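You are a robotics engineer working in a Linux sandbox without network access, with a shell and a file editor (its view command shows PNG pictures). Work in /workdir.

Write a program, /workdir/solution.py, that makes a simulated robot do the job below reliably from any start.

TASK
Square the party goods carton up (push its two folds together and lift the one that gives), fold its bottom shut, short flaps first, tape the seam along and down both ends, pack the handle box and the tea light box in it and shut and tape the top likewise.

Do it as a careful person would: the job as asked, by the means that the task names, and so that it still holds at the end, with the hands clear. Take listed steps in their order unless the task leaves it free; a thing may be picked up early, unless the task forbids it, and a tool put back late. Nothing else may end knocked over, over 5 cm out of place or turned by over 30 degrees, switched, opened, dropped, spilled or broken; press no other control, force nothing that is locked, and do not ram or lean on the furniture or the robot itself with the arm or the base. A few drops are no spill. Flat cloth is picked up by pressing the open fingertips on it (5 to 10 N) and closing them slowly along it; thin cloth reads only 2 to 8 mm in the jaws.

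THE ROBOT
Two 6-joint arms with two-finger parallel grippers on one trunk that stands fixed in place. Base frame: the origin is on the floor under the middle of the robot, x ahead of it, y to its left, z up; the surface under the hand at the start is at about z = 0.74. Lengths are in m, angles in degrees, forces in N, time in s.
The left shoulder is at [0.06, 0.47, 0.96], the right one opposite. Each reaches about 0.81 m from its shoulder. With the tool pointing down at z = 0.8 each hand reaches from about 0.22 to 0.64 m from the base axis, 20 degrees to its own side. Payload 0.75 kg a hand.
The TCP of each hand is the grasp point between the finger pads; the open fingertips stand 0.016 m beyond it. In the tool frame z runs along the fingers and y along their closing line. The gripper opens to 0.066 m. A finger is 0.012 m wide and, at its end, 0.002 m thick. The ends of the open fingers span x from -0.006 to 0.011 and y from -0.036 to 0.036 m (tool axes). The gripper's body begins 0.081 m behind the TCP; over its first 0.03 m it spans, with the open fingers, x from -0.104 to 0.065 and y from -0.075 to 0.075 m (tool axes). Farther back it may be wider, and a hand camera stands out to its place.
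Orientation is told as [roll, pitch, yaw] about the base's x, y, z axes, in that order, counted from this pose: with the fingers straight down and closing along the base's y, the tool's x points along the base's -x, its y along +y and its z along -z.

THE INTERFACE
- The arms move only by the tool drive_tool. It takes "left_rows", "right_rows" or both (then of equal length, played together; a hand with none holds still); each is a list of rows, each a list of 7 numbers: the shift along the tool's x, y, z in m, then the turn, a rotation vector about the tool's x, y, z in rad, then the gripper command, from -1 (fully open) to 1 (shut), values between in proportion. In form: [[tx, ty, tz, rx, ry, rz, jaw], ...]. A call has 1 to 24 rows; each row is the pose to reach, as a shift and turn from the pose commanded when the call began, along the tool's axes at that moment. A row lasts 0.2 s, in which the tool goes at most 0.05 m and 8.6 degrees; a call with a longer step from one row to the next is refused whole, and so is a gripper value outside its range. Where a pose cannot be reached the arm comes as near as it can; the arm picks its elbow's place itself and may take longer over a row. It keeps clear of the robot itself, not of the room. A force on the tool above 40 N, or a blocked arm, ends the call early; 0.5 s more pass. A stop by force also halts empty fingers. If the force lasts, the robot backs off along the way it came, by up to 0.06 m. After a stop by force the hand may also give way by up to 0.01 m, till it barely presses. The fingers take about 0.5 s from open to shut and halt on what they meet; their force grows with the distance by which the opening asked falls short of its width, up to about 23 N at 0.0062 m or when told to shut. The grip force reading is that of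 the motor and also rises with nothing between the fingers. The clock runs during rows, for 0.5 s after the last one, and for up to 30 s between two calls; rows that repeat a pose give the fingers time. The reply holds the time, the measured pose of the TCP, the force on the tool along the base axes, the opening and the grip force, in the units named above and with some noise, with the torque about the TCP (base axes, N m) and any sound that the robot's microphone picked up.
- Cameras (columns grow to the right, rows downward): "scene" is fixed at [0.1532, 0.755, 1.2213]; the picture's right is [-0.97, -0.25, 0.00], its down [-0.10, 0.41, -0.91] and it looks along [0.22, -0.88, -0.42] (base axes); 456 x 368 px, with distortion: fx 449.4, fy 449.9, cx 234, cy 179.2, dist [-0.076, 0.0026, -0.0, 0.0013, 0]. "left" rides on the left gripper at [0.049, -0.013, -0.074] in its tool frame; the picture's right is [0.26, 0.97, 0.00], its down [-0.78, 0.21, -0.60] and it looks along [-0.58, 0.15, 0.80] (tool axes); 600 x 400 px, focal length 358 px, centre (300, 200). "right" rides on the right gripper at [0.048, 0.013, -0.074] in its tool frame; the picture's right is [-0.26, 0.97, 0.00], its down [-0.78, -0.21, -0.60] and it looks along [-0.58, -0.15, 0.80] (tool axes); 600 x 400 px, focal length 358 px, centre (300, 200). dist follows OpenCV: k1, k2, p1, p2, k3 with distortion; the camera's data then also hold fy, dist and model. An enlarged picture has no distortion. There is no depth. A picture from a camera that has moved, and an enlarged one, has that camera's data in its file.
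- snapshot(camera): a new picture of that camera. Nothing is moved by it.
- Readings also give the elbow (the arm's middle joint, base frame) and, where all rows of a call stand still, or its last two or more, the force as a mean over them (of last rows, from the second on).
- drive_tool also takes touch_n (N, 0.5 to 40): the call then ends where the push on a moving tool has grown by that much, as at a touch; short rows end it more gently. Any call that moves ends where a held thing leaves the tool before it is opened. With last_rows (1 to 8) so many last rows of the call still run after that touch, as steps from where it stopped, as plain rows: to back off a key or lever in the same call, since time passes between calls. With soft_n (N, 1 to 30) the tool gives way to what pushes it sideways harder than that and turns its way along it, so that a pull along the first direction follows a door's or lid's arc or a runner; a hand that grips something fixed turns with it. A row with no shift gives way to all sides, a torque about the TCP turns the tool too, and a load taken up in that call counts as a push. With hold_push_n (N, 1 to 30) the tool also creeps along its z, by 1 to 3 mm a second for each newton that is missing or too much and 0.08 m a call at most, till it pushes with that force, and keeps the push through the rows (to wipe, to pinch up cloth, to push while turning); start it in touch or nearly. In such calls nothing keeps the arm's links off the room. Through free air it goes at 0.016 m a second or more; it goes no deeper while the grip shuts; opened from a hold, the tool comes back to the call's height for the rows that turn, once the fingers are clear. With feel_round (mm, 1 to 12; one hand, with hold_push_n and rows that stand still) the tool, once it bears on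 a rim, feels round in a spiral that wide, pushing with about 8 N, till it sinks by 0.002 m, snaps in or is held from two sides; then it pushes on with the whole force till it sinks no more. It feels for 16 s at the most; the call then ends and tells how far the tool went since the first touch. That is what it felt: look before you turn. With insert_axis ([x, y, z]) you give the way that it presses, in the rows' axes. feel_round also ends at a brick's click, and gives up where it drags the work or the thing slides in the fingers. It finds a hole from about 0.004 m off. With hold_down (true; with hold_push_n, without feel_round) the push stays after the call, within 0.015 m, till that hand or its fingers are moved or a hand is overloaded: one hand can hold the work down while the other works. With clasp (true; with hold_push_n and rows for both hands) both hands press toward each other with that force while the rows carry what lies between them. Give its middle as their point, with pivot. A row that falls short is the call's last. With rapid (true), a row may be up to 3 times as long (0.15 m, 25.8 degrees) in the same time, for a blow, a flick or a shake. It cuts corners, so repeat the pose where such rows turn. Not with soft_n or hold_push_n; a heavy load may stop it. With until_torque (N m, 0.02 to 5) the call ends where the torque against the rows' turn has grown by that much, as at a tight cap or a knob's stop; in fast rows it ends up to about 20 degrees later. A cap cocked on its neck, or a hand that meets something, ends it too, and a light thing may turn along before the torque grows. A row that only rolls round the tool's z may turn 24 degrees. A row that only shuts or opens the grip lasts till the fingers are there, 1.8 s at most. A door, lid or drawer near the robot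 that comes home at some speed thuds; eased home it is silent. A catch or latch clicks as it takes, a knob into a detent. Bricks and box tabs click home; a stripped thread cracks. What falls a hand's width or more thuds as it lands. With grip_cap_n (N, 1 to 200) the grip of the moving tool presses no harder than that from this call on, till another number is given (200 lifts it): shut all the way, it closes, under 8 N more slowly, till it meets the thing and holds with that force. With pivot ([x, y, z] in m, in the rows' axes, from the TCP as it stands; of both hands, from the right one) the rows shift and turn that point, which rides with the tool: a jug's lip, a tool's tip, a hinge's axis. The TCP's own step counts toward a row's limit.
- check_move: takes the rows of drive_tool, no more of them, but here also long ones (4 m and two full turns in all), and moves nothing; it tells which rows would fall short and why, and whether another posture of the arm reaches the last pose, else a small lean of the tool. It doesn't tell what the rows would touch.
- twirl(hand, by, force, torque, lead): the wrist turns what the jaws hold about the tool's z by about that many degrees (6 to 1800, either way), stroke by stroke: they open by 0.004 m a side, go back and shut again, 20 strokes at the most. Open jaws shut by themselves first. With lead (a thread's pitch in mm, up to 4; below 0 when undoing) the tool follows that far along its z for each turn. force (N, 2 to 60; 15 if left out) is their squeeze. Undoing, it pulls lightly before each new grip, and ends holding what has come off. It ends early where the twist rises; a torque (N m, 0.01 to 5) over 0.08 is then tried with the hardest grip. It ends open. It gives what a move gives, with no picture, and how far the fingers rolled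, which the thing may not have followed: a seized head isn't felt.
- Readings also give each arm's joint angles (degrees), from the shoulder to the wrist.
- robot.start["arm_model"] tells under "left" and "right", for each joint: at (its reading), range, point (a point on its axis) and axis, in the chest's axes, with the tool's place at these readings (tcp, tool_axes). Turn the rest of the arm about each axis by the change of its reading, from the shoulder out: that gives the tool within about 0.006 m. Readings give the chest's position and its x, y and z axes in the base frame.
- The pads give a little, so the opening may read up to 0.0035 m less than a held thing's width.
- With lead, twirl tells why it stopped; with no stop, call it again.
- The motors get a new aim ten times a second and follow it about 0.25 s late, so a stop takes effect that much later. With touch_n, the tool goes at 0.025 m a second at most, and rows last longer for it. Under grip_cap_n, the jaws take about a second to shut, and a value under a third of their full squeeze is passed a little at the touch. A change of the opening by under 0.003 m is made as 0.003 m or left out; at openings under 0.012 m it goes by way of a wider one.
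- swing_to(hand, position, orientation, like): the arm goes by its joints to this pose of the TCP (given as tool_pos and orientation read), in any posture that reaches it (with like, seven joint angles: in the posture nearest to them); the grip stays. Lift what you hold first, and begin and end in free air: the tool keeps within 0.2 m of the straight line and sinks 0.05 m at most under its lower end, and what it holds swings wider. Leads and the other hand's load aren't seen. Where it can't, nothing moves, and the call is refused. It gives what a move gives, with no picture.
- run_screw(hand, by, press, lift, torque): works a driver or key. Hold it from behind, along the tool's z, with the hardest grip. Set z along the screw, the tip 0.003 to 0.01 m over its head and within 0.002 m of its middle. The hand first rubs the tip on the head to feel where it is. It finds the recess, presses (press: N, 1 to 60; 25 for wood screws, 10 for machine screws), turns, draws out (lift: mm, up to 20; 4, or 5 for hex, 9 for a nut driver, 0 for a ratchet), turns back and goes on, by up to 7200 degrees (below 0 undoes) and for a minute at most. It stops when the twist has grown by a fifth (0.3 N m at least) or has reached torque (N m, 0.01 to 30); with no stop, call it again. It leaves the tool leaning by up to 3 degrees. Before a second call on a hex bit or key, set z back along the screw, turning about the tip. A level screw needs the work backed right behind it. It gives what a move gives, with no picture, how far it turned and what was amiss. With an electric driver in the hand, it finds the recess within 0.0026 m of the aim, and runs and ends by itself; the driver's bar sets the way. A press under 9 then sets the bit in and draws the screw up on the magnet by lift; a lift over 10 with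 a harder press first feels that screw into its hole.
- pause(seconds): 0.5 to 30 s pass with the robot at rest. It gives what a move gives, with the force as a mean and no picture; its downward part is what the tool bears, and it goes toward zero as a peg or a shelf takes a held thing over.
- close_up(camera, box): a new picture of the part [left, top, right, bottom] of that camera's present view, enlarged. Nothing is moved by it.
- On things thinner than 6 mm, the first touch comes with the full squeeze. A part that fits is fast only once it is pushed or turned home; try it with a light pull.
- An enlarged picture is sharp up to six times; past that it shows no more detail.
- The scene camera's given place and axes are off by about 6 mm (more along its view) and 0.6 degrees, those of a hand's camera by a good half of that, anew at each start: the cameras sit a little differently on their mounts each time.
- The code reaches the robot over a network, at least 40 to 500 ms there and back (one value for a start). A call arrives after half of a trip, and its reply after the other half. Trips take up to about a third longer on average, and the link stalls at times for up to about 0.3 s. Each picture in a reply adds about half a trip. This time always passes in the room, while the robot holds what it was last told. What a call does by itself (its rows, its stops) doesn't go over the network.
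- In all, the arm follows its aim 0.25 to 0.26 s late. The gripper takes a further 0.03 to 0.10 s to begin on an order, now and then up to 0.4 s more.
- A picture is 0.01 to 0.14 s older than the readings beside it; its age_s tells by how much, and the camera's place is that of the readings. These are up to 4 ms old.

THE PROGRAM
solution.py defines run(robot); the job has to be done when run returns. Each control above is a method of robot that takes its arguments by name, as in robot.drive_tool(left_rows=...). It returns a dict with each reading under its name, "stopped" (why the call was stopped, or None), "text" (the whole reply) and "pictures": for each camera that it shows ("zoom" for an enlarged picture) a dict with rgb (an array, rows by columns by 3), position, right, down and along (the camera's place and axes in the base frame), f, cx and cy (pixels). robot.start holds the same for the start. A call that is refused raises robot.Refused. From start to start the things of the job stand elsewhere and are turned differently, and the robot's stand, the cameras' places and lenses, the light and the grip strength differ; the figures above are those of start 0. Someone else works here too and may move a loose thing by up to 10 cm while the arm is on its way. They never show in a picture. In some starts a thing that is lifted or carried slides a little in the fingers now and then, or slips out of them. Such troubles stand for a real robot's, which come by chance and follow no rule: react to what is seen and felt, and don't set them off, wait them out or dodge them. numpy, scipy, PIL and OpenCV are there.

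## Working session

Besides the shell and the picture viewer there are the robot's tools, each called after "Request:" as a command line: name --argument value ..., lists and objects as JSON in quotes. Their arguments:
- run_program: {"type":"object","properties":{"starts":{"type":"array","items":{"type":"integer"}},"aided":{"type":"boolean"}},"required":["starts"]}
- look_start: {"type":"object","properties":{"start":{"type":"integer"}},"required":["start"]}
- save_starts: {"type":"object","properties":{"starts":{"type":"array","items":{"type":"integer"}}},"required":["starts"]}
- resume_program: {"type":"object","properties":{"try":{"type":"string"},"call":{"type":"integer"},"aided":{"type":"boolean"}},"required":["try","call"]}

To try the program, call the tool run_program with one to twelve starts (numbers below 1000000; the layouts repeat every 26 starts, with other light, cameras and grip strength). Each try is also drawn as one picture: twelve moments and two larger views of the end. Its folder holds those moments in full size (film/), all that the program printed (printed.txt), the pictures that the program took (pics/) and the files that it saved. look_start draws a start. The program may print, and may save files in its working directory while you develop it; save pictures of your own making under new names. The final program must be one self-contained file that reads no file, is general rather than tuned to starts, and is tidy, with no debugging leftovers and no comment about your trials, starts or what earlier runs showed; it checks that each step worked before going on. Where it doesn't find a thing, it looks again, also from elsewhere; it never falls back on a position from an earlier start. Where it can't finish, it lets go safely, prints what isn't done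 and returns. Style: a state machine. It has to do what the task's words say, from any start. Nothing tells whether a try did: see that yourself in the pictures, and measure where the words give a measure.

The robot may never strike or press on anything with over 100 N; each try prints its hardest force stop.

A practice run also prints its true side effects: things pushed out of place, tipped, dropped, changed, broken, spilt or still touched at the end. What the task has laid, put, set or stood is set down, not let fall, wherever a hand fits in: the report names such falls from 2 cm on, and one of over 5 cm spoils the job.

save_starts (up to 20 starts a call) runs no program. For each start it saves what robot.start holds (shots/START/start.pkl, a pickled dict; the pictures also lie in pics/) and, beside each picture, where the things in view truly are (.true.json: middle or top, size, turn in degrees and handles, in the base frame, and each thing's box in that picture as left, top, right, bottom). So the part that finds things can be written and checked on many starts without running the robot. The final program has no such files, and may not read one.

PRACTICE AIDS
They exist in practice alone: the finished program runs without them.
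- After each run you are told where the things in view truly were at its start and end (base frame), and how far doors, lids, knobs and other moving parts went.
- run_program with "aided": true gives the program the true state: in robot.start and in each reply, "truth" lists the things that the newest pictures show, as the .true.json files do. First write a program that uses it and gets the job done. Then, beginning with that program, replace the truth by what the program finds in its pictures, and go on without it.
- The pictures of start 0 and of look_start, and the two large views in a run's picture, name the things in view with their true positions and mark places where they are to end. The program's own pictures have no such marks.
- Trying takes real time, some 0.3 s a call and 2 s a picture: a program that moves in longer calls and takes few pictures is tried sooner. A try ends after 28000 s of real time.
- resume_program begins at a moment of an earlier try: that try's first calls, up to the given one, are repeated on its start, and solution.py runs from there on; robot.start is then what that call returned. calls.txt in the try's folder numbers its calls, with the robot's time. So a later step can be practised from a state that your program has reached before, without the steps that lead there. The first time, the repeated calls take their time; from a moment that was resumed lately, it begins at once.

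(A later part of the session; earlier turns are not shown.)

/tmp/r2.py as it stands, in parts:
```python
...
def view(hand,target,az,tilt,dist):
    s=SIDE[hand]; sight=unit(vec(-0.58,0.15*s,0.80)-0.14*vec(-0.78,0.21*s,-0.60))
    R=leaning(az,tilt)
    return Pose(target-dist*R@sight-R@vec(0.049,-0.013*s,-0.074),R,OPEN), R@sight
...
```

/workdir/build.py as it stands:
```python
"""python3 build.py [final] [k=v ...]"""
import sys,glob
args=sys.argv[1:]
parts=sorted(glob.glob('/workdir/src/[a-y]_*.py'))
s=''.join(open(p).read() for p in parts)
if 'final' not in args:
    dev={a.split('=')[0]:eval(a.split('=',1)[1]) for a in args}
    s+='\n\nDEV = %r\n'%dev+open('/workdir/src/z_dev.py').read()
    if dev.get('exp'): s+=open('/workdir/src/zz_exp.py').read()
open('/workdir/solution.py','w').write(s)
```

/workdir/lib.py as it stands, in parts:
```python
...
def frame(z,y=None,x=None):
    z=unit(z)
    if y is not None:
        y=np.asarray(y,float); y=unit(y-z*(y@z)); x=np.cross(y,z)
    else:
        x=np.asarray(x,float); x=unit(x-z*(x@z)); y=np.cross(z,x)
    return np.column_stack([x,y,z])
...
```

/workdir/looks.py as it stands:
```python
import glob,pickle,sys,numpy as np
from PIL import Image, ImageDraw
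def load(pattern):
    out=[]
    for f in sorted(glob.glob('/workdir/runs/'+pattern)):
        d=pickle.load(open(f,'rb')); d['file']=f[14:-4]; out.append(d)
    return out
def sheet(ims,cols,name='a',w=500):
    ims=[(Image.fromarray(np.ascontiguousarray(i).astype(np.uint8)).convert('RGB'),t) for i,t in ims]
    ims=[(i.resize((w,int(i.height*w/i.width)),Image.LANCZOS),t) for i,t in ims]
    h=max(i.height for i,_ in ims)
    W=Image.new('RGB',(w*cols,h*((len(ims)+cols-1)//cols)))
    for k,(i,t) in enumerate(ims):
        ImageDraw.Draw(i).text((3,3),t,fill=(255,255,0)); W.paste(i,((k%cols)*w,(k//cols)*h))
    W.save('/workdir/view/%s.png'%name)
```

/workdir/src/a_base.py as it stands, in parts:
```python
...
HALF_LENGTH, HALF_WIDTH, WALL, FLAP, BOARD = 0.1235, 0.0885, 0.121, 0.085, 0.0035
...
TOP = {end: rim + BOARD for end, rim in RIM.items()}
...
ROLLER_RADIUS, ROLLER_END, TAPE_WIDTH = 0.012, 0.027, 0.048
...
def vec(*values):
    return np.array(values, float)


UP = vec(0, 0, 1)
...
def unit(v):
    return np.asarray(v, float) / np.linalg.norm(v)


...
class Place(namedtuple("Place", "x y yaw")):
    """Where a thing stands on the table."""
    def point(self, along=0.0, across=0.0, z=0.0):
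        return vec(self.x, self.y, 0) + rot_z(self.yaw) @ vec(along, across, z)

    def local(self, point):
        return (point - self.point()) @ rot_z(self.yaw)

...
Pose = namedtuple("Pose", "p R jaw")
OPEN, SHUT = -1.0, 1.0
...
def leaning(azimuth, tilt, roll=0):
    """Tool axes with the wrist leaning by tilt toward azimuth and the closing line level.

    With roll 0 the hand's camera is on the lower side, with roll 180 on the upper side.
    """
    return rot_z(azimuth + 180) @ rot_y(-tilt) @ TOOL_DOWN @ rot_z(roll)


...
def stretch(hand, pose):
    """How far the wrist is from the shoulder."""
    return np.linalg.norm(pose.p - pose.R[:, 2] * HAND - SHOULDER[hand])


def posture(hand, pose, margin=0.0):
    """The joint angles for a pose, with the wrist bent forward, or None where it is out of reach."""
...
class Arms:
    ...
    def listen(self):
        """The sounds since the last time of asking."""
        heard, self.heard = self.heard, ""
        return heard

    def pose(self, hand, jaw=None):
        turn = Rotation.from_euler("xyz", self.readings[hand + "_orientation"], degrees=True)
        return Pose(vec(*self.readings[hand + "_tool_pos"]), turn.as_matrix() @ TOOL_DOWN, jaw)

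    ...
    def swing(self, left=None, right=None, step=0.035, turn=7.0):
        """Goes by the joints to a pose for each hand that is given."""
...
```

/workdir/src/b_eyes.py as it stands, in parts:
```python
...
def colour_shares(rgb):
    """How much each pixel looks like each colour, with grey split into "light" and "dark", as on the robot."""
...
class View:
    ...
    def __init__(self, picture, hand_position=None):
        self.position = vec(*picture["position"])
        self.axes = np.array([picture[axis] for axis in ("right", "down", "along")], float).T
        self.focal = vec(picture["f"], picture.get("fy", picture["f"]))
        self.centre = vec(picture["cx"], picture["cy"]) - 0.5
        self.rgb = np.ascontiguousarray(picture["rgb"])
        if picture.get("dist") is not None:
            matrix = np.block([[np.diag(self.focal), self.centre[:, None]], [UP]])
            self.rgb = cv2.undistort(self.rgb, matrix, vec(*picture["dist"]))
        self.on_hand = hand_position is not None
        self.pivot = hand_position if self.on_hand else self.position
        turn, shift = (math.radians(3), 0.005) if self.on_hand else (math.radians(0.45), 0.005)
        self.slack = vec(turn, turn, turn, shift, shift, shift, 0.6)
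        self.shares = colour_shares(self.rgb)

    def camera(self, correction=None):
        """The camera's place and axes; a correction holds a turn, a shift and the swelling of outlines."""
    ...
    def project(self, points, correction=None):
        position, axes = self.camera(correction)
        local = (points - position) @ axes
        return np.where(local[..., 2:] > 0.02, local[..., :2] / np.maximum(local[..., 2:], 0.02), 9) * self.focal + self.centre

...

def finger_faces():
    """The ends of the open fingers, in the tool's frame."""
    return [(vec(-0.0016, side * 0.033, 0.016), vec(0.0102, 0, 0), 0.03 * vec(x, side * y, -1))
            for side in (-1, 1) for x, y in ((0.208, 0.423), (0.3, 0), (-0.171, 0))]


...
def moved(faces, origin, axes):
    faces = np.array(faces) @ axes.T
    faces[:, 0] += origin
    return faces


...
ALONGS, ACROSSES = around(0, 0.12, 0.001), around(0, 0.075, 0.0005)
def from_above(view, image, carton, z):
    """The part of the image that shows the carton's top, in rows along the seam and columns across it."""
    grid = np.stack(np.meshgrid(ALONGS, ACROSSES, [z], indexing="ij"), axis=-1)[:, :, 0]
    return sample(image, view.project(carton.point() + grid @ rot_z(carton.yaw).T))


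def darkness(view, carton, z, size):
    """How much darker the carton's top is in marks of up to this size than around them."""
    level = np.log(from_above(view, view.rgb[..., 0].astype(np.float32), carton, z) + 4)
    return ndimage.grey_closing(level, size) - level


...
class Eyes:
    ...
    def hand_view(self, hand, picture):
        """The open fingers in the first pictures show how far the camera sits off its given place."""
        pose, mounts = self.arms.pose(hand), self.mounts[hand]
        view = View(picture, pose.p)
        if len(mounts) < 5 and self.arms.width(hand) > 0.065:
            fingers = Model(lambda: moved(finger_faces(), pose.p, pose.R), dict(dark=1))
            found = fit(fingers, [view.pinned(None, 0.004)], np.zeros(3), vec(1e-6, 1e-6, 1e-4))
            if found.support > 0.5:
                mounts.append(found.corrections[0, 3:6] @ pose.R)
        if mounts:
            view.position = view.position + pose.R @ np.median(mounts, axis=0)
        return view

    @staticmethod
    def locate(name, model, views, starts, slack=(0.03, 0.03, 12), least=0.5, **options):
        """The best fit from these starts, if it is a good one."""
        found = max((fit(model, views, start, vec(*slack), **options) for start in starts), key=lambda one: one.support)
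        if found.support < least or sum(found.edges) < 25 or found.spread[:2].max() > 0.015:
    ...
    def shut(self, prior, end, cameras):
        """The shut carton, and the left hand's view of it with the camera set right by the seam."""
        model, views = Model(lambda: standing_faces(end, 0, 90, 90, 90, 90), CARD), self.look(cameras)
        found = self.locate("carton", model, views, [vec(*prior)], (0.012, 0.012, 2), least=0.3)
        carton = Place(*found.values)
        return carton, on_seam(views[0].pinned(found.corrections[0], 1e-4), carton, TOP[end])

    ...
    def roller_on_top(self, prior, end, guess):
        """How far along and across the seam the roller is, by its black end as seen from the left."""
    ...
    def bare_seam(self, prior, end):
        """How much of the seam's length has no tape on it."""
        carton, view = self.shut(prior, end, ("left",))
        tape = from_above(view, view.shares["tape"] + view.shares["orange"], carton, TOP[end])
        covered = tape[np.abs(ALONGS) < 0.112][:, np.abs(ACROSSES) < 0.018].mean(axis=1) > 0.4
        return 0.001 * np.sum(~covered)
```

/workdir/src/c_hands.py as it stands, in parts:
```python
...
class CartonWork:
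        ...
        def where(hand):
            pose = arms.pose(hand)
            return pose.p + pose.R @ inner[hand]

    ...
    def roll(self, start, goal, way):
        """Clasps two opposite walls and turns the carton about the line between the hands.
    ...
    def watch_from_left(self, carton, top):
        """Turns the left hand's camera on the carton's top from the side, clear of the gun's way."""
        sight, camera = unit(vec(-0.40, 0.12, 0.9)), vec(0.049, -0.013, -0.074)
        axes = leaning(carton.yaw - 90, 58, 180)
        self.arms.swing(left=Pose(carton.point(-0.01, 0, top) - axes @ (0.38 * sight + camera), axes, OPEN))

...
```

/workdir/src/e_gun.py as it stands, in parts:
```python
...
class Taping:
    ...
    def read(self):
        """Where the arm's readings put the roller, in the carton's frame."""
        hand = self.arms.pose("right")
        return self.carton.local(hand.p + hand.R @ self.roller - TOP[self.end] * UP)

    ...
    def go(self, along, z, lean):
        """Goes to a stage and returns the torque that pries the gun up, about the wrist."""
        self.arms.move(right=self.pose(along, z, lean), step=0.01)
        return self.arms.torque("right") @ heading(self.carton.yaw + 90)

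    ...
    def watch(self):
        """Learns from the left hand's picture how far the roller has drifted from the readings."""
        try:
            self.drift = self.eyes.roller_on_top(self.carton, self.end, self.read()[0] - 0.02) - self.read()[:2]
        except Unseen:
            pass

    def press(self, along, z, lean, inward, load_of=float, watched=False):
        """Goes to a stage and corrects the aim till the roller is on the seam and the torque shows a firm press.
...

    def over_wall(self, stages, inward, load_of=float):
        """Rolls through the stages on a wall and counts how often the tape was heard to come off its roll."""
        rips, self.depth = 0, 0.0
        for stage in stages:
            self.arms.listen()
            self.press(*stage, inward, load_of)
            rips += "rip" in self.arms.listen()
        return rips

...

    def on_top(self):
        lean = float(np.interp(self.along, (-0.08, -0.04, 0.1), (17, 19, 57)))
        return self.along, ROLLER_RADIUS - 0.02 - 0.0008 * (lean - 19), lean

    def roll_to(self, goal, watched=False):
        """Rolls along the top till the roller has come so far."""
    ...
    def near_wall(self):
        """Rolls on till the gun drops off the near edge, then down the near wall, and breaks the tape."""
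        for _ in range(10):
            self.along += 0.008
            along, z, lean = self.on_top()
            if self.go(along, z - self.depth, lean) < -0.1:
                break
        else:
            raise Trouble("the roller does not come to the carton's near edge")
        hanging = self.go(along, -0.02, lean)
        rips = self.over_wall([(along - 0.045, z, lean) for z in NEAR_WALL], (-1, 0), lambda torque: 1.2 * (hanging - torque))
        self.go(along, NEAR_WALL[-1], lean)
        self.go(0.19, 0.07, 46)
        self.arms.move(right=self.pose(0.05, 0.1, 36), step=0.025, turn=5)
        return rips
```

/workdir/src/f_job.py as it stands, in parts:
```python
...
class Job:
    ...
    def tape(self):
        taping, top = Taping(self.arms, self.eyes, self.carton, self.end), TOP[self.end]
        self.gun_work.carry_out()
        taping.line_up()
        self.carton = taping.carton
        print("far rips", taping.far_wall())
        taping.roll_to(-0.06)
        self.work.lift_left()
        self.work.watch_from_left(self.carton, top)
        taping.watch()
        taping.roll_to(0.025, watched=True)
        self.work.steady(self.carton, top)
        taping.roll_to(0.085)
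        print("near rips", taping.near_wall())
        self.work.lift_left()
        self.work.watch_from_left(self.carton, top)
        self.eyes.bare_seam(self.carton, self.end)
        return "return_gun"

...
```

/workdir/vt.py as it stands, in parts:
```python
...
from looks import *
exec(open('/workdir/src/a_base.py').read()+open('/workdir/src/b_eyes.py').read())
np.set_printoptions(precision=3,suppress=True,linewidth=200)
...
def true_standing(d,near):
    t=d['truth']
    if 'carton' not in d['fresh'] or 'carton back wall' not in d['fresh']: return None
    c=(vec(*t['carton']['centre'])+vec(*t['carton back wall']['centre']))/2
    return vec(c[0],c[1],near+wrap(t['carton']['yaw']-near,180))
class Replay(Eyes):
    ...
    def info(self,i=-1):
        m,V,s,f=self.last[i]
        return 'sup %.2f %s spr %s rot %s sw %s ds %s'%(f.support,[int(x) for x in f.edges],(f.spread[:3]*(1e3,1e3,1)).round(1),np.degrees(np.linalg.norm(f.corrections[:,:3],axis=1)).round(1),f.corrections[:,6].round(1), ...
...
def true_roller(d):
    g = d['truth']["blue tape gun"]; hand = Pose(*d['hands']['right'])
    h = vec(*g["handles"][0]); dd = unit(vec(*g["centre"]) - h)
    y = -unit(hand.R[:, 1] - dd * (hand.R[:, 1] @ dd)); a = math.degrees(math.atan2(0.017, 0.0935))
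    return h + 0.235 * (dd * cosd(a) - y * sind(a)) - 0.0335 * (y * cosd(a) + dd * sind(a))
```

```bash
cd /workdir && cat runs/094_start14/tape.txt; cat > t.py <<'EOF'
exec(open('/workdir/src/a_base.py').read())
np.set_printoptions(precision=0,suppress=True,linewidth=200)
sight, camera = unit(vec(-0.40, 0.12, 0.9)), vec(0.049, -0.013, -0.074)
for c,top in ((Place(0.365,-0.125,167),TOP['bottom']),(Place(0.38,-0.14,161),TOP['bottom']),(Place(0.38,-0.14,173),TOP['bottom']),(Place(0.39,-0.11,167),TOP['top']),(Place(0.405,-0.125,161),TOP['top'])):
  for az,tilt,al,d in ((77,58,0.02,0.36),(85,58,0,0.36),(85,62,0,0.36),(90,62,-0.01,0.36),(85,65,-0.01,0.36)):
    axes=leaning(az,tilt,180); p=Pose(c.point(al,0,top)-axes@(d*sight+camera),axes,OPEN)
    print(c,az,tilt,al,round(stretch('left',p),3),posture('left',p,-50),c.local(p.p+axes@camera-top*UP)*1e3,c.local(p.p-top*UP)*1e3)
EOF
python3 t.py
```

```text
[215] (-166 -20 11) side -2 read (-163 -0 -13) est (-163 -0) true(-158 -6 -17) lean 9 T-0.20 w21.7 
[218] (-156 -48 3) side -2 read (-153 2 -46) est (-153 2) true(-147 -5 -49) lean 1 T-0.02 w21.7 
[221] (-98 -48 -5) side -12 read (-125 6 -43) est (-125 6) true(-133 2 -48) lean 1 T1.25 w22.1  rip
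[224] (-102 -34 -3) side -17 read (-124 0 -32) est (-124 0) true(-133 -3 -37) lean 1 T0.82 w22.2  rip
[227] (-101 -20 0) side -18 read (-124 -4 -26) est (-124 -4) true(-135 -7 -30) lean 4 T0.46 w22.2 
[230] (-95 -5 5) side -15 read (-121 2 -9) est (-121 2) true(-133 -3 -10) lean 10 T0.54 w22.2  rip
[233] (-95 12 12) side -16 read (-98 -14 12) est (-98 -14) true(-104 -20 11) lean 13 T-0.20 w21.8  rip
[236] (-79 2 16) side -16 read (-89 -13 10) est (-89 -13) true(-96 -20 11) lean 19 T0.12 w21.8 
[239] (-70 -11 18) side -16 read (-88 -13 9) est (-88 -13) true(-94 -20 11) lean 22 T0.45 w21.8 
[242] (-70 -16 18) side -5 read (-85 -9 9) est (-85 -9) true(-92 -18 12) lean 23 T0.73 w21.8  rip
[245] (-70 -18 18) side 2 read (-83 -5 9) est (-83 -5) true(-92 -14 11) lean 23 T0.79 w21.8 
[248] (-50 -20 18) side 6 read (-72 3 6) est (-72 3) true(-83 -7 12) lean 26 T0.82 w22.0 
[251] (-30 -24 22) side 3 read (-54 5 0) est (-54 5) true(-70 -7 10) lean 30 T0.92 w22.4  rip
Place(x=0.365, y=-0.125, yaw=167) 77 58 0.02 0.569 [ 35.  26.  52.  53.  79. 113.] [ -24. -200.  296.] [ -11. -163.  215.]
Place(x=0.365, y=-0.125, yaw=167) 85 58 0 0.548 [ 36.  19.  62.  51.  69. 116.] [ -15. -204.  296.] [  -8. -166.  215.]
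Place(x=0.365, y=-0.125, yaw=167) 85 62 0 0.526 [ 34.  16.  71.  58.  66. 107.] [ -12. -224.  281.] [  -5. -180.  203.]
Place(x=0.365, y=-0.125, yaw=167) 90 62 -0.01 0.51 [ 35.  12.  77.  56.  60. 109.] [  -3. -224.  281.] [   0. -180.  203.]
Place(x=0.365, y=-0.125, yaw=167) 85 65 -0.01 0.518 [ 32.  17.  74.  63.  66. 101.] [ -20. -238.  270.] [ -14. -191.  194.]
Place(x=0.38, y=-0.14, yaw=161) 77 58 0.02 0.586 [ 35.  32.  41.  53.  81. 116.] [  -2. -203.  296.] [   7. -166.  215.]
Place(x=0.38, y=-0.14, yaw=161) 85 58 0 0.565 [ 37.  24.  53.  50.  71. 118.] [   6. -205.  296.] [  10. -166.  215.]
Place(x=0.38, y=-0.14, yaw=161) 85 62 0 0.543 [ 34.  21.  64.  57.  67. 110.] [  11. -224.  281.] [  13. -180.  203.]
Place(x=0.38, y=-0.14, yaw=161) 90 62 -0.01 0.528 [ 36.  17.  70.  55.  61. 112.] [  21. -222.  281.] [  19. -178.  203.]
Place(x=0.38, y=-0.14, yaw=161) 85 65 -0.01 0.536 [ 32.  21.  67.  62.  66. 104.] [   5. -238.  270.] [   6. -190.  194.]
Place(x=0.38, y=-0.14, yaw=173) 77 58 0.02 0.587 [ 36.  33.  40.  52.  81. 117.] [ -44. -194.  296.] [ -27. -159.  215.]
Place(x=0.38, y=-0.14, yaw=173) 85 58 0 0.565 [ 37.  24.  53.  50.  71. 118.] [ -37. -201.  296.] [ -25. -164.  215.]
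Place(x=0.38, y=-0.14, yaw=173) 85 62 0 0.543 [ 34.  21.  64.  57.  67. 110.] [ -36. -222.  281.] [ -24. -179.  203.]
Place(x=0.38, y=-0.14, yaw=173) 90 62 -0.01 0.527 [ 35.  17.  70.  55.  61. 111.] [ -26. -224.  281.] [ -19. -180.  203.]
Place(x=0.38, y=-0.14, yaw=173) 85 65 -0.01 0.535 [ 32.  21.  67.  62.  66. 104.] [ -45. -236.  270.] [ -34. -189.  194.]
Place(x=0.39, y=-0.11, yaw=167) 77 58 0.02 0.541 [32. 27. 65. 57. 73. 99.] [ -24. -200.  296.] [ -11. -163.  215.]
Place(x=0.39, y=-0.11, yaw=167) 85 58 0 0.519 [ 33.  21.  74.  57.  64. 101.] [ -15. -204.  296.] [  -8. -166.  215.]
Place(x=0.39, y=-0.11, yaw=167) 85 62 0 0.499 [30. 20. 80. 64. 63. 93.] [ -12. -224.  281.] [  -5. -180.  203.]
Place(x=0.39, y=-0.11, yaw=167) 90 62 -0.01 0.482 [32. 16. 86. 64. 57. 94.] [  -3. -224.  281.] [   0. -180.  203.]
Place(x=0.39, y=-0.11, yaw=167) 85 65 -0.01 0.495 [28. 21. 82. 68. 64. 87.] [ -20. -238.  270.] [ -14. -191.  194.]
Place(x=0.405, y=-0.125, yaw=161) 77 58 0.02 0.56 [ 32.  32.  56.  56.  75. 102.] [  -2. -203.  296.] [   7. -166.  215.]
Place(x=0.405, y=-0.125, yaw=161) 85 58 0 0.537 [ 33.  26.  66.  55.  65. 104.] [   6. -205.  296.] [  10. -166.  215.]
Place(x=0.405, y=-0.125, yaw=161) 85 62 0 0.518 [31. 24. 74. 63. 63. 95.] [  11. -224.  281.] [  13. -180.  203.]
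Place(x=0.405, y=-0.125, yaw=161) 90 62 -0.01 0.501 [32. 20. 80. 63. 57. 97.] [  21. -222.  281.] [  19. -178.  203.]
Place(x=0.405, y=-0.125, yaw=161) 85 65 -0.01 0.514 [29. 25. 75. 67. 64. 90.] [   5. -238.  270.] [   6. -190.  194.]
```

```bash
cd /workdir && python3 - <<'EOF'
s=open('src/c_hands.py').read()
s=s.replace('''        axes = leaning(carton.yaw - 90, 58, 180)
        self.arms.swing(left=Pose(carton.point(-0.01, 0, top) - axes @ (0.38 * sight + camera), axes, OPEN))''','''        axes = leaning(85, 62, 180)
        self.arms.swing(left=Pose(carton.point(-0.005, 0, top) - axes @ (0.37 * sight + camera), axes, OPEN))''')
open('src/c_hands.py','w').write(s)
s=open('src/e_gun.py').read()
a=s.index('    def over_wall(');b=s.index('    def on_top(')
s=s[:a]+'''    def over_wall(self, stages, inward, give, load_of=float):
        """Rolls through the stages on a wall and counts how often the tape was heard to come off its roll.

        Pressed on a wall, the arm gives sideways by about give.
        """
        rips, self.depth, free = 0, 0.0, self.trim[1] - self.where()[1]
        self.trim[1] = free - give
        for stage in stages:
            self.arms.listen()
            self.press(*stage, inward, load_of)
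            rips += "rip" in self.arms.listen()
        self.trim[1] = free
        return rips

    def far_wall(self):
        """Rolls up the far wall and over its edge. Down there the gun has to hang plumb, or its plate is in the way."""
        wall = -HALF_LENGTH - ROLLER_RADIUS
        self.go(wall - 0.03, -0.02, 11)
        self.go(wall - 0.02, -0.05, 3)
        climb = [(wall + 0.034, z, lean) for z, lean in ((-0.05, -5), (-0.034, -3), (-0.018, 0), (-0.003, 5))]
        rips = self.over_wall(climb, (1, 0), 0.013)
        self.drift[0] = -0.006
        edge = self.read()[0] + 0.012
        self.go(edge, 0.014, 12)
        self.go(edge + 0.014, 0.004, 16)
        self.along, self.depth = edge + 0.01, 0.004
        return rips

'''+s[b:]
s=s.replace("(-1, 0), lambda torque: 1.2","(-1, 0), 0.0, lambda torque: 1.2")
open('src/e_gun.py','w').write(s)
EOF
python3 build.py "resume=('089_start14',197)" states=1 "roller='scene'" && python3 -c "import solution"
```

```text
(no output)
```

Request:
resume_program --try "089_start14" --call 197 --aided true

```text
start 14: the program ran to its end; ended at 468 s after 61 calls; force stops 0; side effects: parcel back bottom is still touched; parcel front bottom is still touched; tape gun is still touched; picture: runs/095_start14/film.png
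truly, at the start (base frame, m): party goods carton middle [0.442, -0.072, 0.742], turned -72.0 degrees; handle box middle [0.407, 0.299, 0.759], turned 96.0 degrees; party goods carton inside top [0.39, -0.089, 0.828], turned -72.0 degrees; tea light box middle [0.561, 0.269, 0.758], turned 33.0 degrees; party goods carton left bottom flap middle [0.336, -0.07, 0.749], turned to 0.0 degrees (shut 90.0, open 0.0); party goods carton front bottom flap middle [0.343, -0.104, 0.742], turned to 0.0 degrees (shut 90.0, open 0.0); party goods carton left wall middle [0.431, -0.039, 0.749], turned to 2.0 degrees (shut 90.0, open 0.0); party goods carton back bottom flap middle [0.396, -0.266, 0.752], turned to 0.0 degrees (shut 90.0, open 0.0); party goods carton back wall middle [0.495, -0.234, 0.752], turned to 178.0 degrees (shut 90.0, open 0.0); party goods carton left top flap middle [0.526, -0.008, 0.749], turned to 0.0 degrees (shut 90.0, open 0.0); party goods carton front top flap middle [0.541, -0.04, 0.742], turned to 0.0 degrees (shut 90.0, open 0.0); party goods carton back top flap middle [0.594, -0.201, 0.752], turned to -0.0 degrees (shut 90.0, open 0.0)
truly, at the end (base frame, m): handle box middle [0.365, 0.317, 0.759], turned -176.0 degrees; party goods carton inside top [0.353, -0.134, 0.943], turned -14.0 degrees; tea light box middle [0.548, 0.315, 0.758], turned 3.0 degrees; party goods carton left bottom flap middle [0.279, -0.117, 0.94], turned to 93.2 degrees (shut 90.0, open 0.0); party goods carton back bottom flap middle [0.369, -0.093, 0.949], turned to 90.5 degrees (shut 90.0, open 0.0); party goods carton front bottom flap middle [0.342, -0.176, 0.949], turned to 90.4 degrees (shut 90.0, open 0.0); party goods carton left wall middle [0.239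, -0.105, 0.885], turned to 88.0 degrees (shut 90.0, open 0.0); blue tape gun middle [0.375, -0.154, 1.104], turned -8.0 degrees; party goods carton back wall middle [0.381, -0.051, 0.89], turned to 92.0 degrees (shut 90.0, open 0.0); party goods carton right bottom flap middle [0.432, -0.153, 0.943], turned to 97.1 degrees (shut 90.0, open 0.0); party goods carton left top flap middle [0.243, -0.105, 0.785], turned to 0.1 degrees (shut 90.0, open 0.0); party goods carton back top flap middle [0.385, -0.051, 0.786], turned to -1.0 degrees (shut 90.0, open 0.0)
truly, parts that move: party goods carton left bottom flap turns from 90 (shut) to 0 (open) degrees: 0 at the start, 0 to 93.3 on the way, 93.2 at the end; party goods carton front bottom flap turns from 90 (shut) to 0 (open) degrees: 0 at the start, 0 to 90.4 on the way, 90.4 at the end; party goods carton left wall turns from 90 (shut) to 0 (open) degrees: 2 at the start, 2 to 88 on the way, 88 at the end; party goods carton back bottom flap turns from 90 (shut) to 0 (open) degrees: 0 at the start, 0 to 90.5 on the way, 90.5 at the end; party goods carton back wall turns from 90 (shut) to 0 (open) degrees: 178 at the start, 92 to 178 on the way, 92 at the end; party goods carton left top flap turns from 90 (shut) to 0 (open) degrees: 0 at the start, 0 to 0.2 on the way, 0.1 at the end; party goods carton front top flap turns from 90 (shut) to 0 (open) degrees: 0 at the start, 0 to 0 on the way, 0 at the end; party goods carton back top flap turns from 90 (shut) to 0 (open) degrees: -0 at the start, -1 to 0.6 on the way, -1 at the end
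== [198] tape t=399
      seam -0 -0.6 0.46
   [206] roller (364 -139 165.8) at (-163 47 987) hand (140 26 174) sup 0.89 0.86
      seam -3 1.8 0.48
   [209] roller (366 -140 165.6) at (-149 -4 961) hand (135 36 170) sup 0.86 0.86
far rips 3
TROUBLE right hand out of reach, approached as far as the arm can: row 5 (row 5: the arm would meet the other arm [('tape', 1552), ('roll_to', 1378), ('press', 1332), ('go', 1302), ('move', 287)]
left [ 0.2784 -0.1139  0.9689] [75.6, 41.3, 0.0, 49.8, -21.4, 66.4, 42.2] [-5.9, 6.8, 20.4]
right [ 0.3082 -0.1366  1.1405] [67.5, -17.5, 0.0, 111.3, -47.2, 44.0, 6.7] [16.4, -5.0, 30.4]
```

```bash
cd /workdir && cat runs/095_start14/tape.txt
```

```text
[212] (-166 -20 11) side -2 read (-163 2 -18) est (-163 2) true(-165 -5 -23) lean 11 T-0.33 w21.7 
[215] (-156 -50 3) side -2 read (-151 2 -47) est (-151 2) true(-151 -3 -53) lean 3 T0.02 w21.7 
[218] (-102 -50 -5) side -17 read (-124 -1 -46) est (-124 -1) true(-131 -6 -54) lean 0 T0.97 w21.8  rip
[221] (-102 -34 -3) side -16 read (-123 1 -42) est (-123 1) true(-132 -3 -49) lean 1 T0.51 w21.8 
[224] (-98 -18 0) side -17 read (-122 -0 -27) est (-122 -0) true(-131 -5 -33) lean 4 T0.81 w21.8  rip
[227] (-97 -3 5) side -17 read (-120 -2 -8) est (-120 -2) true(-131 -7 -13) lean 9 T0.48 w21.8  rip
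[230] (-108 14 12) side -4 read (-112 1 10) est (-118 1) true(-123 -5 7) lean 14 T-0.21 w21.8 
[233] (-94 4 16) side -4 read (-109 4 9) est (-115 4) true(-123 -3 9) lean 21 T0.19 w21.8 
[236] (-78 -10 17) side -4 read (-104 4 6) est (-110 4) true(-121 -4 10) lean 25 T0.72 w22.0  rip
[239] (-58 -13 18) side -7 read (-73 -6 5) est (-79 -6) true(-95 -14 12) lean 27 T0.47 w22.2 
[242] (-38 -20 20) side -2 read (-58 -2 3) est (-64 -2) true(-78 -13 11) lean 29 T0.74 w22.2  rip
[245] (-18 -26 25) side -1 read (-49 7 1) est (-55 7) true(-73 -4 14) lean 34 T0.20 w22.2 
[248] (-18 -34 25) side -6 read (-53 4 1) est (-59 4) true(-74 -6 14) lean 34 T0.16 w22.1 
[251] (-18 -42 25) side -10 read (-56 0 2) est (-62 0) true(-74 -11 13) lean 33 T0.14 w21.8 
[254] (-18 -48 25) side -10 read (-60 -4 2) est (-66 -4) true(-75 -15 13) lean 33 T0.19 w21.8 
[257] (-18 -48 25) side -7 read (-60 -5 2) est (-66 -5) true(-77 -16 13) lean 34 T0.27 w21.8 
```

```bash
cd /workdir && python3 - <<'EOF'
s=open('src/e_gun.py').read()
s=s.replace('''        self.drift[0] = -0.006
        edge = self.read()[0] + 0.012
        self.go(edge, 0.014, 12)
        self.go(edge + 0.014, 0.004, 16)
        self.along, self.depth = edge + 0.01, 0.004
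        return rips
''','''        edge, self.depth = self.read()[0] + 0.012, 0.004
        self.go(edge, 0.014, 12)
        self.go(edge + 0.014, 0.004, 16)
        for self.along in edge + vec(0.03, 0.047, 0.064):
            self.press(*self.on_top(), (0, -1))
        self.drift[0] = -0.02
        return rips
''')
s=s.replace("self.read()[0] - 0.02) - self.read()[:2]","self.where()[0]) - self.read()[:2]")
open('src/e_gun.py','w').write(s)
s=open('src/f_job.py').read()
s=s.replace('''        taping.roll_to(-0.06)
''','')
open('src/f_job.py','w').write(s)
EOF
python3 build.py "resume=('089_start14',197)" states=1 "roller='scene'" && python3 -c "import solution"
```

```text
(no output)
```

Request:
resume_program --try "089_start14" --call 197 --aided true

```text
start 14: the program ran to its end; ended at 556 s after 156 calls; force stops 0; side effects: tape gun is still touched; picture: runs/096_start14/film.png
truly, at the start (base frame, m): party goods carton middle [0.442, -0.072, 0.742], turned -72.0 degrees; handle box middle [0.407, 0.299, 0.759], turned 96.0 degrees; party goods carton inside top [0.39, -0.089, 0.828], turned -72.0 degrees; tea light box middle [0.561, 0.269, 0.758], turned 33.0 degrees; party goods carton left bottom flap middle [0.336, -0.07, 0.749], turned to 0.0 degrees (shut 90.0, open 0.0); party goods carton front bottom flap middle [0.343, -0.104, 0.742], turned to 0.0 degrees (shut 90.0, open 0.0); party goods carton left wall middle [0.431, -0.039, 0.749], turned to 2.0 degrees (shut 90.0, open 0.0); party goods carton back bottom flap middle [0.396, -0.266, 0.752], turned to 0.0 degrees (shut 90.0, open 0.0); party goods carton back wall middle [0.495, -0.234, 0.752], turned to 178.0 degrees (shut 90.0, open 0.0); party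 goods carton left top flap middle [0.526, -0.008, 0.749], turned to 0.0 degrees (shut 90.0, open 0.0); party goods carton front top flap middle [0.541, -0.04, 0.742], turned to 0.0 degrees (shut 90.0, open 0.0); party goods carton back top flap middle [0.594, -0.201, 0.752], turned to -0.0 degrees (shut 90.0, open 0.0)
truly, at the end (base frame, m): party goods carton middle [0.338, -0.215, 0.886], turned -19.0 degrees; handle box middle [0.365, 0.317, 0.759], turned -176.0 degrees; party goods carton inside top [0.367, -0.133, 0.941], turned -19.0 degrees; tea light box middle [0.548, 0.315, 0.758], turned 3.0 degrees; blue tape gun middle [0.132, -0.364, 1.008], turned -3.0 degrees; party goods carton back bottom flap middle [0.387, -0.094, 0.947], turned to 89.8 degrees (shut 90.0, open 0.0); party goods carton back wall middle [0.401, -0.053, 0.886], turned to 92.3 degrees (shut 90.0, open 0.0); party goods carton left bottom flap middle [0.295, -0.11, 0.941], turned to 93.2 degrees (shut 90.0, open 0.0); party goods carton right bottom flap middle [0.445, -0.159, 0.941], turned to 92.8 degrees (shut 90.0, open 0.0); party goods carton front bottom flap middle [0.352, -0.175, 0.947], turned to 90.1 degrees (shut 90.0, open 0.0); party goods carton left wall middle [0.254, -0.095, 0.886], turned to 87.7 degrees (shut 90.0, open 0.0); party goods carton right wall middle [0.485, -0.174, 0.886], turned to 87.7 degrees (shut 90.0, open 0.0); party goods carton back top flap middle [0.401, -0.054, 0.783], turned to 1.3 degrees (shut 90.0, open 0.0); party goods carton left top flap middle [0.255, -0.095, 0.787], turned to 0.1 degrees (shut 90.0, open 0.0)
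truly, parts that move: party goods carton left bottom flap turns from 90 (shut) to 0 (open) degrees: 0 at the start, 0 to 93.3 on the way, 93.2 at the end; party goods carton front bottom flap turns from 90 (shut) to 0 (open) degrees: 0 at the start, 0 to 90.4 on the way, 90.1 at the end; party goods carton left wall turns from 90 (shut) to 0 (open) degrees: 2 at the start, 2 to 87.7 on the way, 87.7 at the end; party goods carton back bottom flap turns from 90 (shut) to 0 (open) degrees: 0 at the start, 0 to 90.3 on the way, 89.8 at the end; party goods carton back wall turns from 90 (shut) to 0 (open) degrees: 178 at the start, 92.3 to 178 on the way, 92.3 at the end; party goods carton left top flap turns from 90 (shut) to 0 (open) degrees: 0 at the start, 0 to 0.2 on the way, 0.1 at the end; party goods carton front top flap turns from 90 (shut) to 0 (open) degrees: 0 at the start, 0 to 0 on the way, 0 at the end; party goods carton back top flap turns from 90 (shut) to 0 (open) degrees: -0 at the start, -0 to 1.3 on the way, 1.3 at the end
245] roller_on_top (-115 -48) true (-84 -5) sup 0.60
      seam -8 -0.9 0.20
   [249] roller_on_top (-115 -26) sup 0.63
      seam -8 -0.9 0.21
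   [253] roller_on_top (-116 -32) true (-65 1) sup 0.61
      seam -4 -0.6 0.23
   [257] roller_on_top (-116 -48) true (-62 12) sup 0.51
      seam -2 -1.2 0.26
   [261] roller_on_top (-116 -48) true (-60 22) sup 0.51
      seam 0 -0.6 0.25
   [265] roller_on_top (-117 -48) true (-60 35) sup 0.53
      seam 2 -0.9 0.26
   [269] roller_on_top (-117 -48) true (-44 46) sup 0.56
      seam 2 -0.6 0.24
   [273] roller_on_top (-118 -47) true (-42 58) sup 0.59
      seam 2 -0.9 0.24
   [277] roller_on_top (-117 -48) true (-41 69) sup 0.58
      seam 8 -0.6 0.22
   [281] roller_on_top (-117 -48) true (-39 72) sup 0.57
      seam 11 -0.6 0.19
   [285] roller_on_top UNSEEN sup 0.57
      seam 1 0.0 0.25
   [289] roller_on_top (-118 -47) true (-11 120) sup 0.64
      seam 2 0.0 0.24
   [293] roller_on_top (-118 -47) true (-14 121) sup 0.62
      seam 5 -0.3 0.22
   [297] roller_on_top (-117 -47) true (-13 125) sup 0.63
      seam 10 -0.3 0.19
   [301] roller_on_top (-118 -47) true (-16 127) sup 0.62
      seam 18 -0.6 0.15
   [305] roller_on_top (-119 50) true (-16 131) sup 0.55
      seam 2 -0.6 0.25
   [309] roller_on_top (-111 -35) true (26 141) sup 0.58
      seam 2 -0.6 0.25
   [313] roller_on_top (-108 -38) true (24 152) sup 0.57
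      seam 2 -0.6 0.24
   [317] roller_on_top (-112 -32) true (23 166) sup 0.57
      seam 2 -0.9 0.25
   [321] roller_on_top (-110 -37) true (19 178) sup 0.60
      seam 1 -0.6 0.24
   [325] roller_on_top (-108 -40) true (21 190) sup 0.57
      seam 2 -0.9 0.25
   [329] roller_on_top (-106 -40) true (45 199) sup 0.59
      seam 2 -0.6 0.24
   [333] roller_on_top (-110 -38) true (44 209) sup 0.55
      seam 2 -0.9 0.24
   [337] roller_on_top (-111 -33) true (44 221) sup 0.61
      seam 2 -0.9 0.24
   [341] roller_on_top (-109 -36) true (43 233) sup 0.60
      seam 2 -1.2 0.24
   [345] roller_on_top (-111 -35) true (45 247) sup 0.61
      seam 3 -1.2 0.24
   [349] roller_on_top (-108 -40) true (64 254) sup 0.61
      seam 2 -0.9 0.25
   [353] roller_on_top (-110 -36) true (65 268) sup 0.62
TROUBLE the right hand cannot reach [ 0.056 -0.369  1.033] [('tape', 1556), ('roll_to', 1379), ('press', 1332), ('go', 1302)]
left [0.4192 0.0407 1.1586] [34.1, 18.9, 0.0, 65.6, 56.5, 67.6, 109.9] [-0.1, 0.1, -0.6]
right [ 0.0609 -0.3573  1.0305] [171.2, -31.0, 0.0, 148.6, -39.1, 117.8, 74.3] [3.1, 2.9, -5.8]
```

```bash
cd /workdir && cat runs/096_start14/tape.txt
```

```text
[212] (-166 -20 11) side -4 read (-162 -1 -18) est (-162 -1) true(-158 -9 -22) lean 9 T-0.29 w21.7 
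[215] (-156 -50 3) side -4 read (-152 -0 -47) est (-152 -0) true(-148 -6 -51) lean 2 T0.03 w21.7 
[218] (-102 -50 -5) side -17 read (-125 0 -46) est (-125 0) true(-132 -5 -52) lean 0 T1.05 w21.8  rip
[221] (-103 -34 -3) side -17 read (-124 1 -40) est (-124 1) true(-133 -4 -46) lean 1 T0.62 w21.8 
[224] (-100 -18 0) side -17 read (-124 -2 -25) est (-124 -2) true(-131 -8 -29) lean 3 T0.61 w21.8  rip
[227] (-96 -3 5) side -16 read (-121 -2 -8) est (-121 -2) true(-133 -7 -10) lean 10 T0.53 w21.8  rip
[230] (-109 14 12) side -4 read (-113 2 11) est (-113 2) true(-121 -6 9) lean 13 T-0.21 w21.8 
[233] (-95 4 16) side -4 read (-108 2 10) est (-108 2) true(-116 -5 10) lean 19 T0.08 w21.8  rip
[236] (-79 -10 17) side -4 read (-103 2 8) est (-103 2) true(-115 -5 11) lean 24 T0.73 w21.8 
[239] (-62 -13 18) side -6 read (-77 -4 5) est (-77 -4) true(-95 -14 12) lean 25 T0.49 w22.2 
[242] (-45 -19 19) side -2 read (-65 -1 4) est (-65 -1) true(-81 -11 11) lean 27 T0.70 w22.2  rip
[248] (-25 -25 23) side -1 read (-47 -1 -0) est (-98 -47) true*(-70 -5 12) lean 32 T0.90 w22.3  rip
[252] (-25 -25 23) side 11 read (-42 6 -0) est (-110 -19) true*(-65 1 12) lean 32 T0.96 w22.3 
[256] (-25 -24 23) side 23 read (-39 16 -0) est (-113 -22) true*(-62 12 12) lean 32 T0.95 w22.3 
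[260] (-25 -23 23) side 35 read (-37 26 0) est (-115 -37) true*(-60 22 12) lean 32 T0.91 w22.3 
[264] (-25 -23 23) side 47 read (-38 39 1) est (-117 -35) true*(-60 35 12) lean 32 T0.90 w22.3 
[268] (-5 -28 28) side 59 read (-20 55 -5) est (-99 -31) true*(-44 46 12) lean 38 T0.78 w22.3 
[272] (-5 -29 28) side 71 read (-18 66 -4) est (-115 -36) true*(-42 58 12) lean 38 T0.91 w22.3 
[276] (-5 -29 28) side 83 read (-16 76 -4) est (-116 -37) true*(-41 69 13) lean 37 T0.87 w22.3 
[280] (-5 -29 28) side 95 read (-16 89 -5) est (-117 -35) true*(-39 72 11) lean 37 T0.91 w22.3 
[284] (-5 -29 28) side 107 read (-17 101 -5) est (-118 -35) true*(-41 76 12) lean 37 T0.87 w22.3 
[288] (15 -34 34) side 119 read (8 119 -21) est (-94 -17) true*(-11 120 -4) lean 39 T0.15 w22.1  snap
[292] (15 -42 34) side 131 read (7 127 -22) est (-119 -40) true*(-13 120 -3) lean 40 T0.44 w22.0 
[296] (15 -47 34) side 143 read (6 135 -23) est (-119 -39) true*(-15 124 -3) lean 41 T0.67 w22.0 
[300] (15 -50 34) side 155 read (5 145 -24) est (-118 -37) true*(-16 127 -5) lean 41 T0.78 w22.0 
[304] (15 -52 34) side 167 read (4 159 -26) est (-118 -33) true*(-16 131 -7) lean 41 T0.79 w22.0 
[308] (35 -57 39) side 155 read (37 156 -52) est (-87 46) true*(26 141 -43) lean 37 T-0.58 w21.8 
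[312] (35 -59 39) side 167 read (36 168 -54) est (-112 -23) true*(24 152 -45) lean 38 T-0.49 w21.8 
[316] (35 -59 39) side 179 read (35 180 -53) est (-109 -26) true*(24 164 -44) lean 38 T-0.33 w21.8 
[320] (35 -59 39) side 191 read (34 192 -53) est (-113 -20) true*(19 178 -43) lean 38 T-0.35 w21.8 
[324] (35 -59 39) side 203 read (35 204 -52) est (-109 -26) true*(22 188 -44) lean 37 T-0.35 w21.8 
[328] (55 -64 45) side 215 read (54 215 -57) est (-89 -29) true*(45 199 -50) lean 43 T-0.45 w21.8 
[332] (55 -64 45) side 227 read (54 227 -56) est (-106 -28) true*(45 211 -50) lean 43 T-0.46 w21.8 
[336] (55 -64 45) side 239 read (53 239 -55) est (-111 -26) true*(44 221 -51) lean 42 T-0.48 w21.8 
[340] (55 -64 45) side 251 read (52 251 -56) est (-112 -21) true*(43 233 -52) lean 42 T-0.51 w21.8 
[344] (55 -64 45) side 263 read (53 263 -55) est (-108 -24) true*(45 247 -53) lean 42 T-0.48 w21.8 
[348] (75 -68 50) side 275 read (70 273 -61) est (-95 -24) true*(64 254 -60) lean 47 T-0.20 w21.8 
[352] (75 -68 50) side 287 read (70 284 -62) est (-107 -29) true*(65 268 -63) lean 46 T-0.56 w21.8 
```

```bash
cd /workdir && python3 - <<'EOF'
s=open('src/b_eyes.py').read()
s=s.replace('''def finger_faces():
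    """The ends of the open fingers, in the tool's frame."""
    return [(vec(-0.0016, side * 0.033, 0.016), vec(0.0102, 0, 0), 0.03 * vec(x, side * y, -1))''','''def finger_faces(length):
    """The ends of the open fingers, in the tool's frame."""
    return [(vec(-0.0016, side * 0.033, 0.016), vec(0.0102, 0, 0), length * vec(x, side * y, -1))''')
s=s.replace("moved(finger_faces(), pose.p","moved(finger_faces(0.03), pose.p")
s=s.replace('''            view.position = view.position + pose.R @ np.median(mounts, axis=0)
        return view
''','''            view.position = view.position + pose.R @ np.median(mounts, axis=0)
        for corner, one, other in moved(finger_faces(0.05), pose.p, pose.R):
            outline = view.project(corner + np.array([0 * one, one, one + other, other])).astype(np.int32)
            cv2.fillConvexPoly(view.clear, outline, 0)
        view.clear = cv2.erode(view.clear, np.ones((17, 17)))
        return view
''')
s=s.replace('''        self.shares = colour_shares(self.rgb)
''','''        self.shares = colour_shares(self.rgb)
        self.clear = np.ones(self.rgb.shape[:2], np.float32)
''')
s=s.replace('''    return ndimage.grey_closing(level, size) - level
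''','''    return (ndimage.grey_closing(level, size) - level) * from_above(view, view.clear, carton, z)
''')
s=s.replace('''        return 0.001 * np.sum(~covered)''','''        return 0.001 * np.sum(~covered & (clear > 0.9))''')
s=s.replace('''        tape = from_above(view, view.shares["tape"] + view.shares["orange"], carton, TOP[end])
        covered = tape[np.abs(ALONGS) < 0.112][:, np.abs(ACROSSES) < 0.018].mean(axis=1) > 0.4
''','''        seam = np.ix_(np.abs(ALONGS) < 0.112, np.abs(ACROSSES) < 0.018)
        tape, clear = (from_above(view, image, carton, TOP[end])[seam].mean(axis=1)
                       for image in (view.shares["tape"] + view.shares["orange"], view.clear))
        covered = tape > 0.4
''')
open('src/b_eyes.py','w').write(s)
s=open('src/e_gun.py').read()
s=s.replace('''            self.drift = self.eyes.roller_on_top(self.carton, self.end, self.where()[0]) - self.read()[:2]
        except Unseen:
            pass
''','''            error = self.eyes.roller_on_top(self.carton, self.end, self.where()[0]) - self.where()
        except Unseen:
            return
        self.drift = np.clip(self.drift + np.clip(error, -0.012, 0.012), -0.045, (0.01, 0.045))
''')
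open('src/e_gun.py','w').write(s)
s=open('src/c_hands.py').read()
s=s.replace("carton.point(-0.005, 0, top) - axes @ (0.37 * sight + camera)","carton.point(-0.015, 0, top) - axes @ (0.37 * sight + camera)").replace("unit(vec(-0.40, 0.12, 0.9))","unit(vec(-0.34, 0.12, 0.93))").replace("axes = leaning(85, 62, 180)","axes = leaning(86, 60, 180)")
open('src/c_hands.py','w').write(s)
EOF
cat > t.py <<'EOF'
exec(open('/workdir/vt.py').read())
D=load('096_start14/look_*_roller_on_top.pkl')[:7]
ims=[]
for d in D:
    e=Replay(d); c=Place(*d['args'][0][2]); t=true_standing(d,c.yaw)
    tr=Place(*t).local(true_roller(d)) if t is not None else (-0.07,0)
    try: r=e.roller_on_top(c,'bottom',tr[0]-0.015)
    except Unseen as u: r=(0,0)
    print(d['file'],np.round(vec(*r)*1e3,1),np.round(vec(*tr[:2])*1e3,1),e.info())
    v=e.V[0]; ims.append((np.clip((v.rgb/255)**0.7*255,0,255)*(0.6+0.4*v.clear[...,None]),d['file']))
sheet(ims[:1]+ims[-1:],2,w=600)
exec(open('/workdir/src/a_base.py').read())
sight, camera = unit(vec(-0.34, 0.12, 0.93)), vec(0.049, -0.013, -0.074)
for c,top in ((Place(0.365,-0.125,167),TOP['bottom']),(Place(0.38,-0.14,161),TOP['bottom']),(Place(0.405,-0.125,161),TOP['top'])):
    axes=leaning(86,60,180); p=Pose(c.point(-0.015,0,top)-axes@(0.37*sight+camera),axes,OPEN)
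    print(round(stretch('left',p),3),posture('left',p,-50),c.local(p.p+axes@camera-top*UP)*1e3,c.local(p.p-top*UP)*1e3)
EOF
python3 t.py
```

```text
      seam -6 -0.6 0.21
096_start14/look_245_roller_on_top [-80.   -0.7] [-84.4  -5.3] sup 0.60 [93] spr [6.7 5.4 1.6] rot [2.2] sw [0.2] ds [ 3.  1. -0.]
      seam -8 -0.6 0.19
096_start14/look_249_roller_on_top [-62.2  -1.9] [-70.   0.] sup 0.63 [95] spr [6.8 5.3 1.6] rot [2.2] sw [0.4] ds [ 4. -0. -0.]
      seam -8 -0.6 0.20
096_start14/look_253_roller_on_top [-115.7    1. ] [-65.1   1.4] sup 0.61 [94] spr [6.8 5.4 1.6] rot [2.3] sw [0.4] ds [ 3. -1. -0.]
      seam -4 -0.6 0.22
096_start14/look_257_roller_on_top [-84.6   8.1] [-62.3  11.7] sup 0.51 [86] spr [6.7 5.5 1.6] rot [2.5] sw [0.1] ds [1. 2. 0.]
      seam -2 -0.9 0.25
096_start14/look_261_roller_on_top [-57.2  31. ] [-60.2  22. ] sup 0.51 [86] spr [6.7 5.5 1.6] rot [2.] sw [-0.] ds [3. 4. 0.]
      seam 0 -0.6 0.24
096_start14/look_265_roller_on_top [-57.2  37.6] [-60.3  34.9] sup 0.53 [92] spr [6.7 5.5 1.6] rot [2.1] sw [-0.1] ds [3. 8. 0.]
      seam 2 -0.6 0.25
096_start14/look_269_roller_on_top [-41.1  50.1] [-43.6  46.1] sup 0.56 [98] spr [6.7 5.7 1.6] rot [2.2] sw [-0.2] ds [2. 9. 0.]
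0.53 [ 31.667  16.657  69.249  55.486  68.568 108.372] [ -22.094 -239.763  281.715] [ -15.446 -198.631  202.28 ]
0.548 [ 32.458  21.508  61.885  54.447  69.366 111.061] [   3.007 -239.191  281.715] [   5.319 -197.589  202.28 ]
0.523 [29.328 24.619 71.909 59.852 64.854 97.239] [   3.007 -239.191  281.715] [   5.319 -197.589  202.28 ]
```

View /workdir/view/a.png

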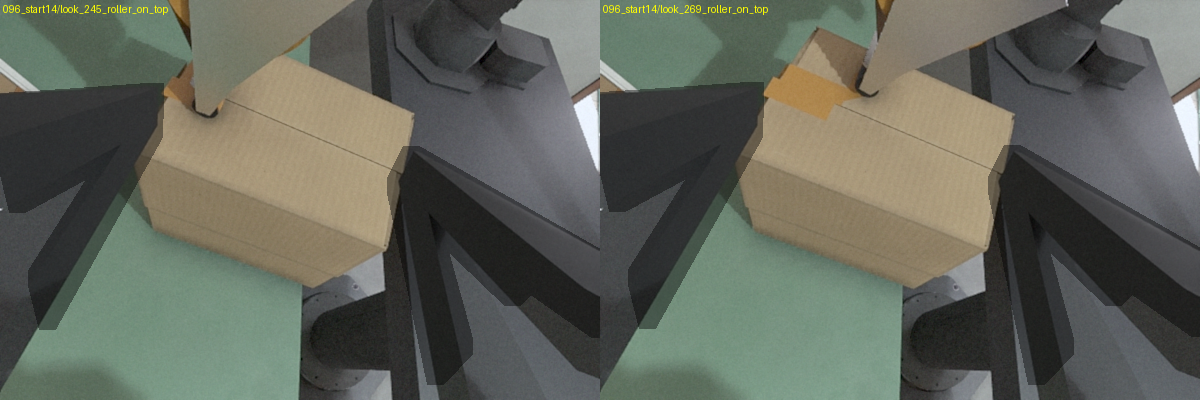

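```bash
cd /workdir && cat > t.py <<'EOF'
exec(open('/workdir/vt.py').read())
D=load('096_start14/look_*_roller_on_top.pkl')[:6]
ims=[]
for d in D:
    e=Replay(d); c=Place(*d['args'][0][2]); cc,view=e.shut(c,'bottom',('left',))
    dark=darkness(view,cc,TOP['bottom'],(25,50))
    im=np.stack([from_above(view,view.rgb[...,k].astype(np.float32),cc,TOP['bottom']) for k in range(3)],-1); im=(im/255)**0.7*255
    ims.append((cv2.resize(im[:110],(301,220)),d['file'][12:])); im[dark>0.6]=(255,255,0); im[dark>0.8]=(255,0,0)
    ims.append((cv2.resize(im[:110],(301,220)),''))
sheet(ims,6,w=301)
EOF
python3 t.py
```

```text
      seam -6 -0.6 0.21
      seam -8 -0.6 0.19
      seam -8 -0.6 0.20
      seam -4 -0.6 0.22
      seam -2 -0.9 0.25
      seam 0 -0.6 0.24
```

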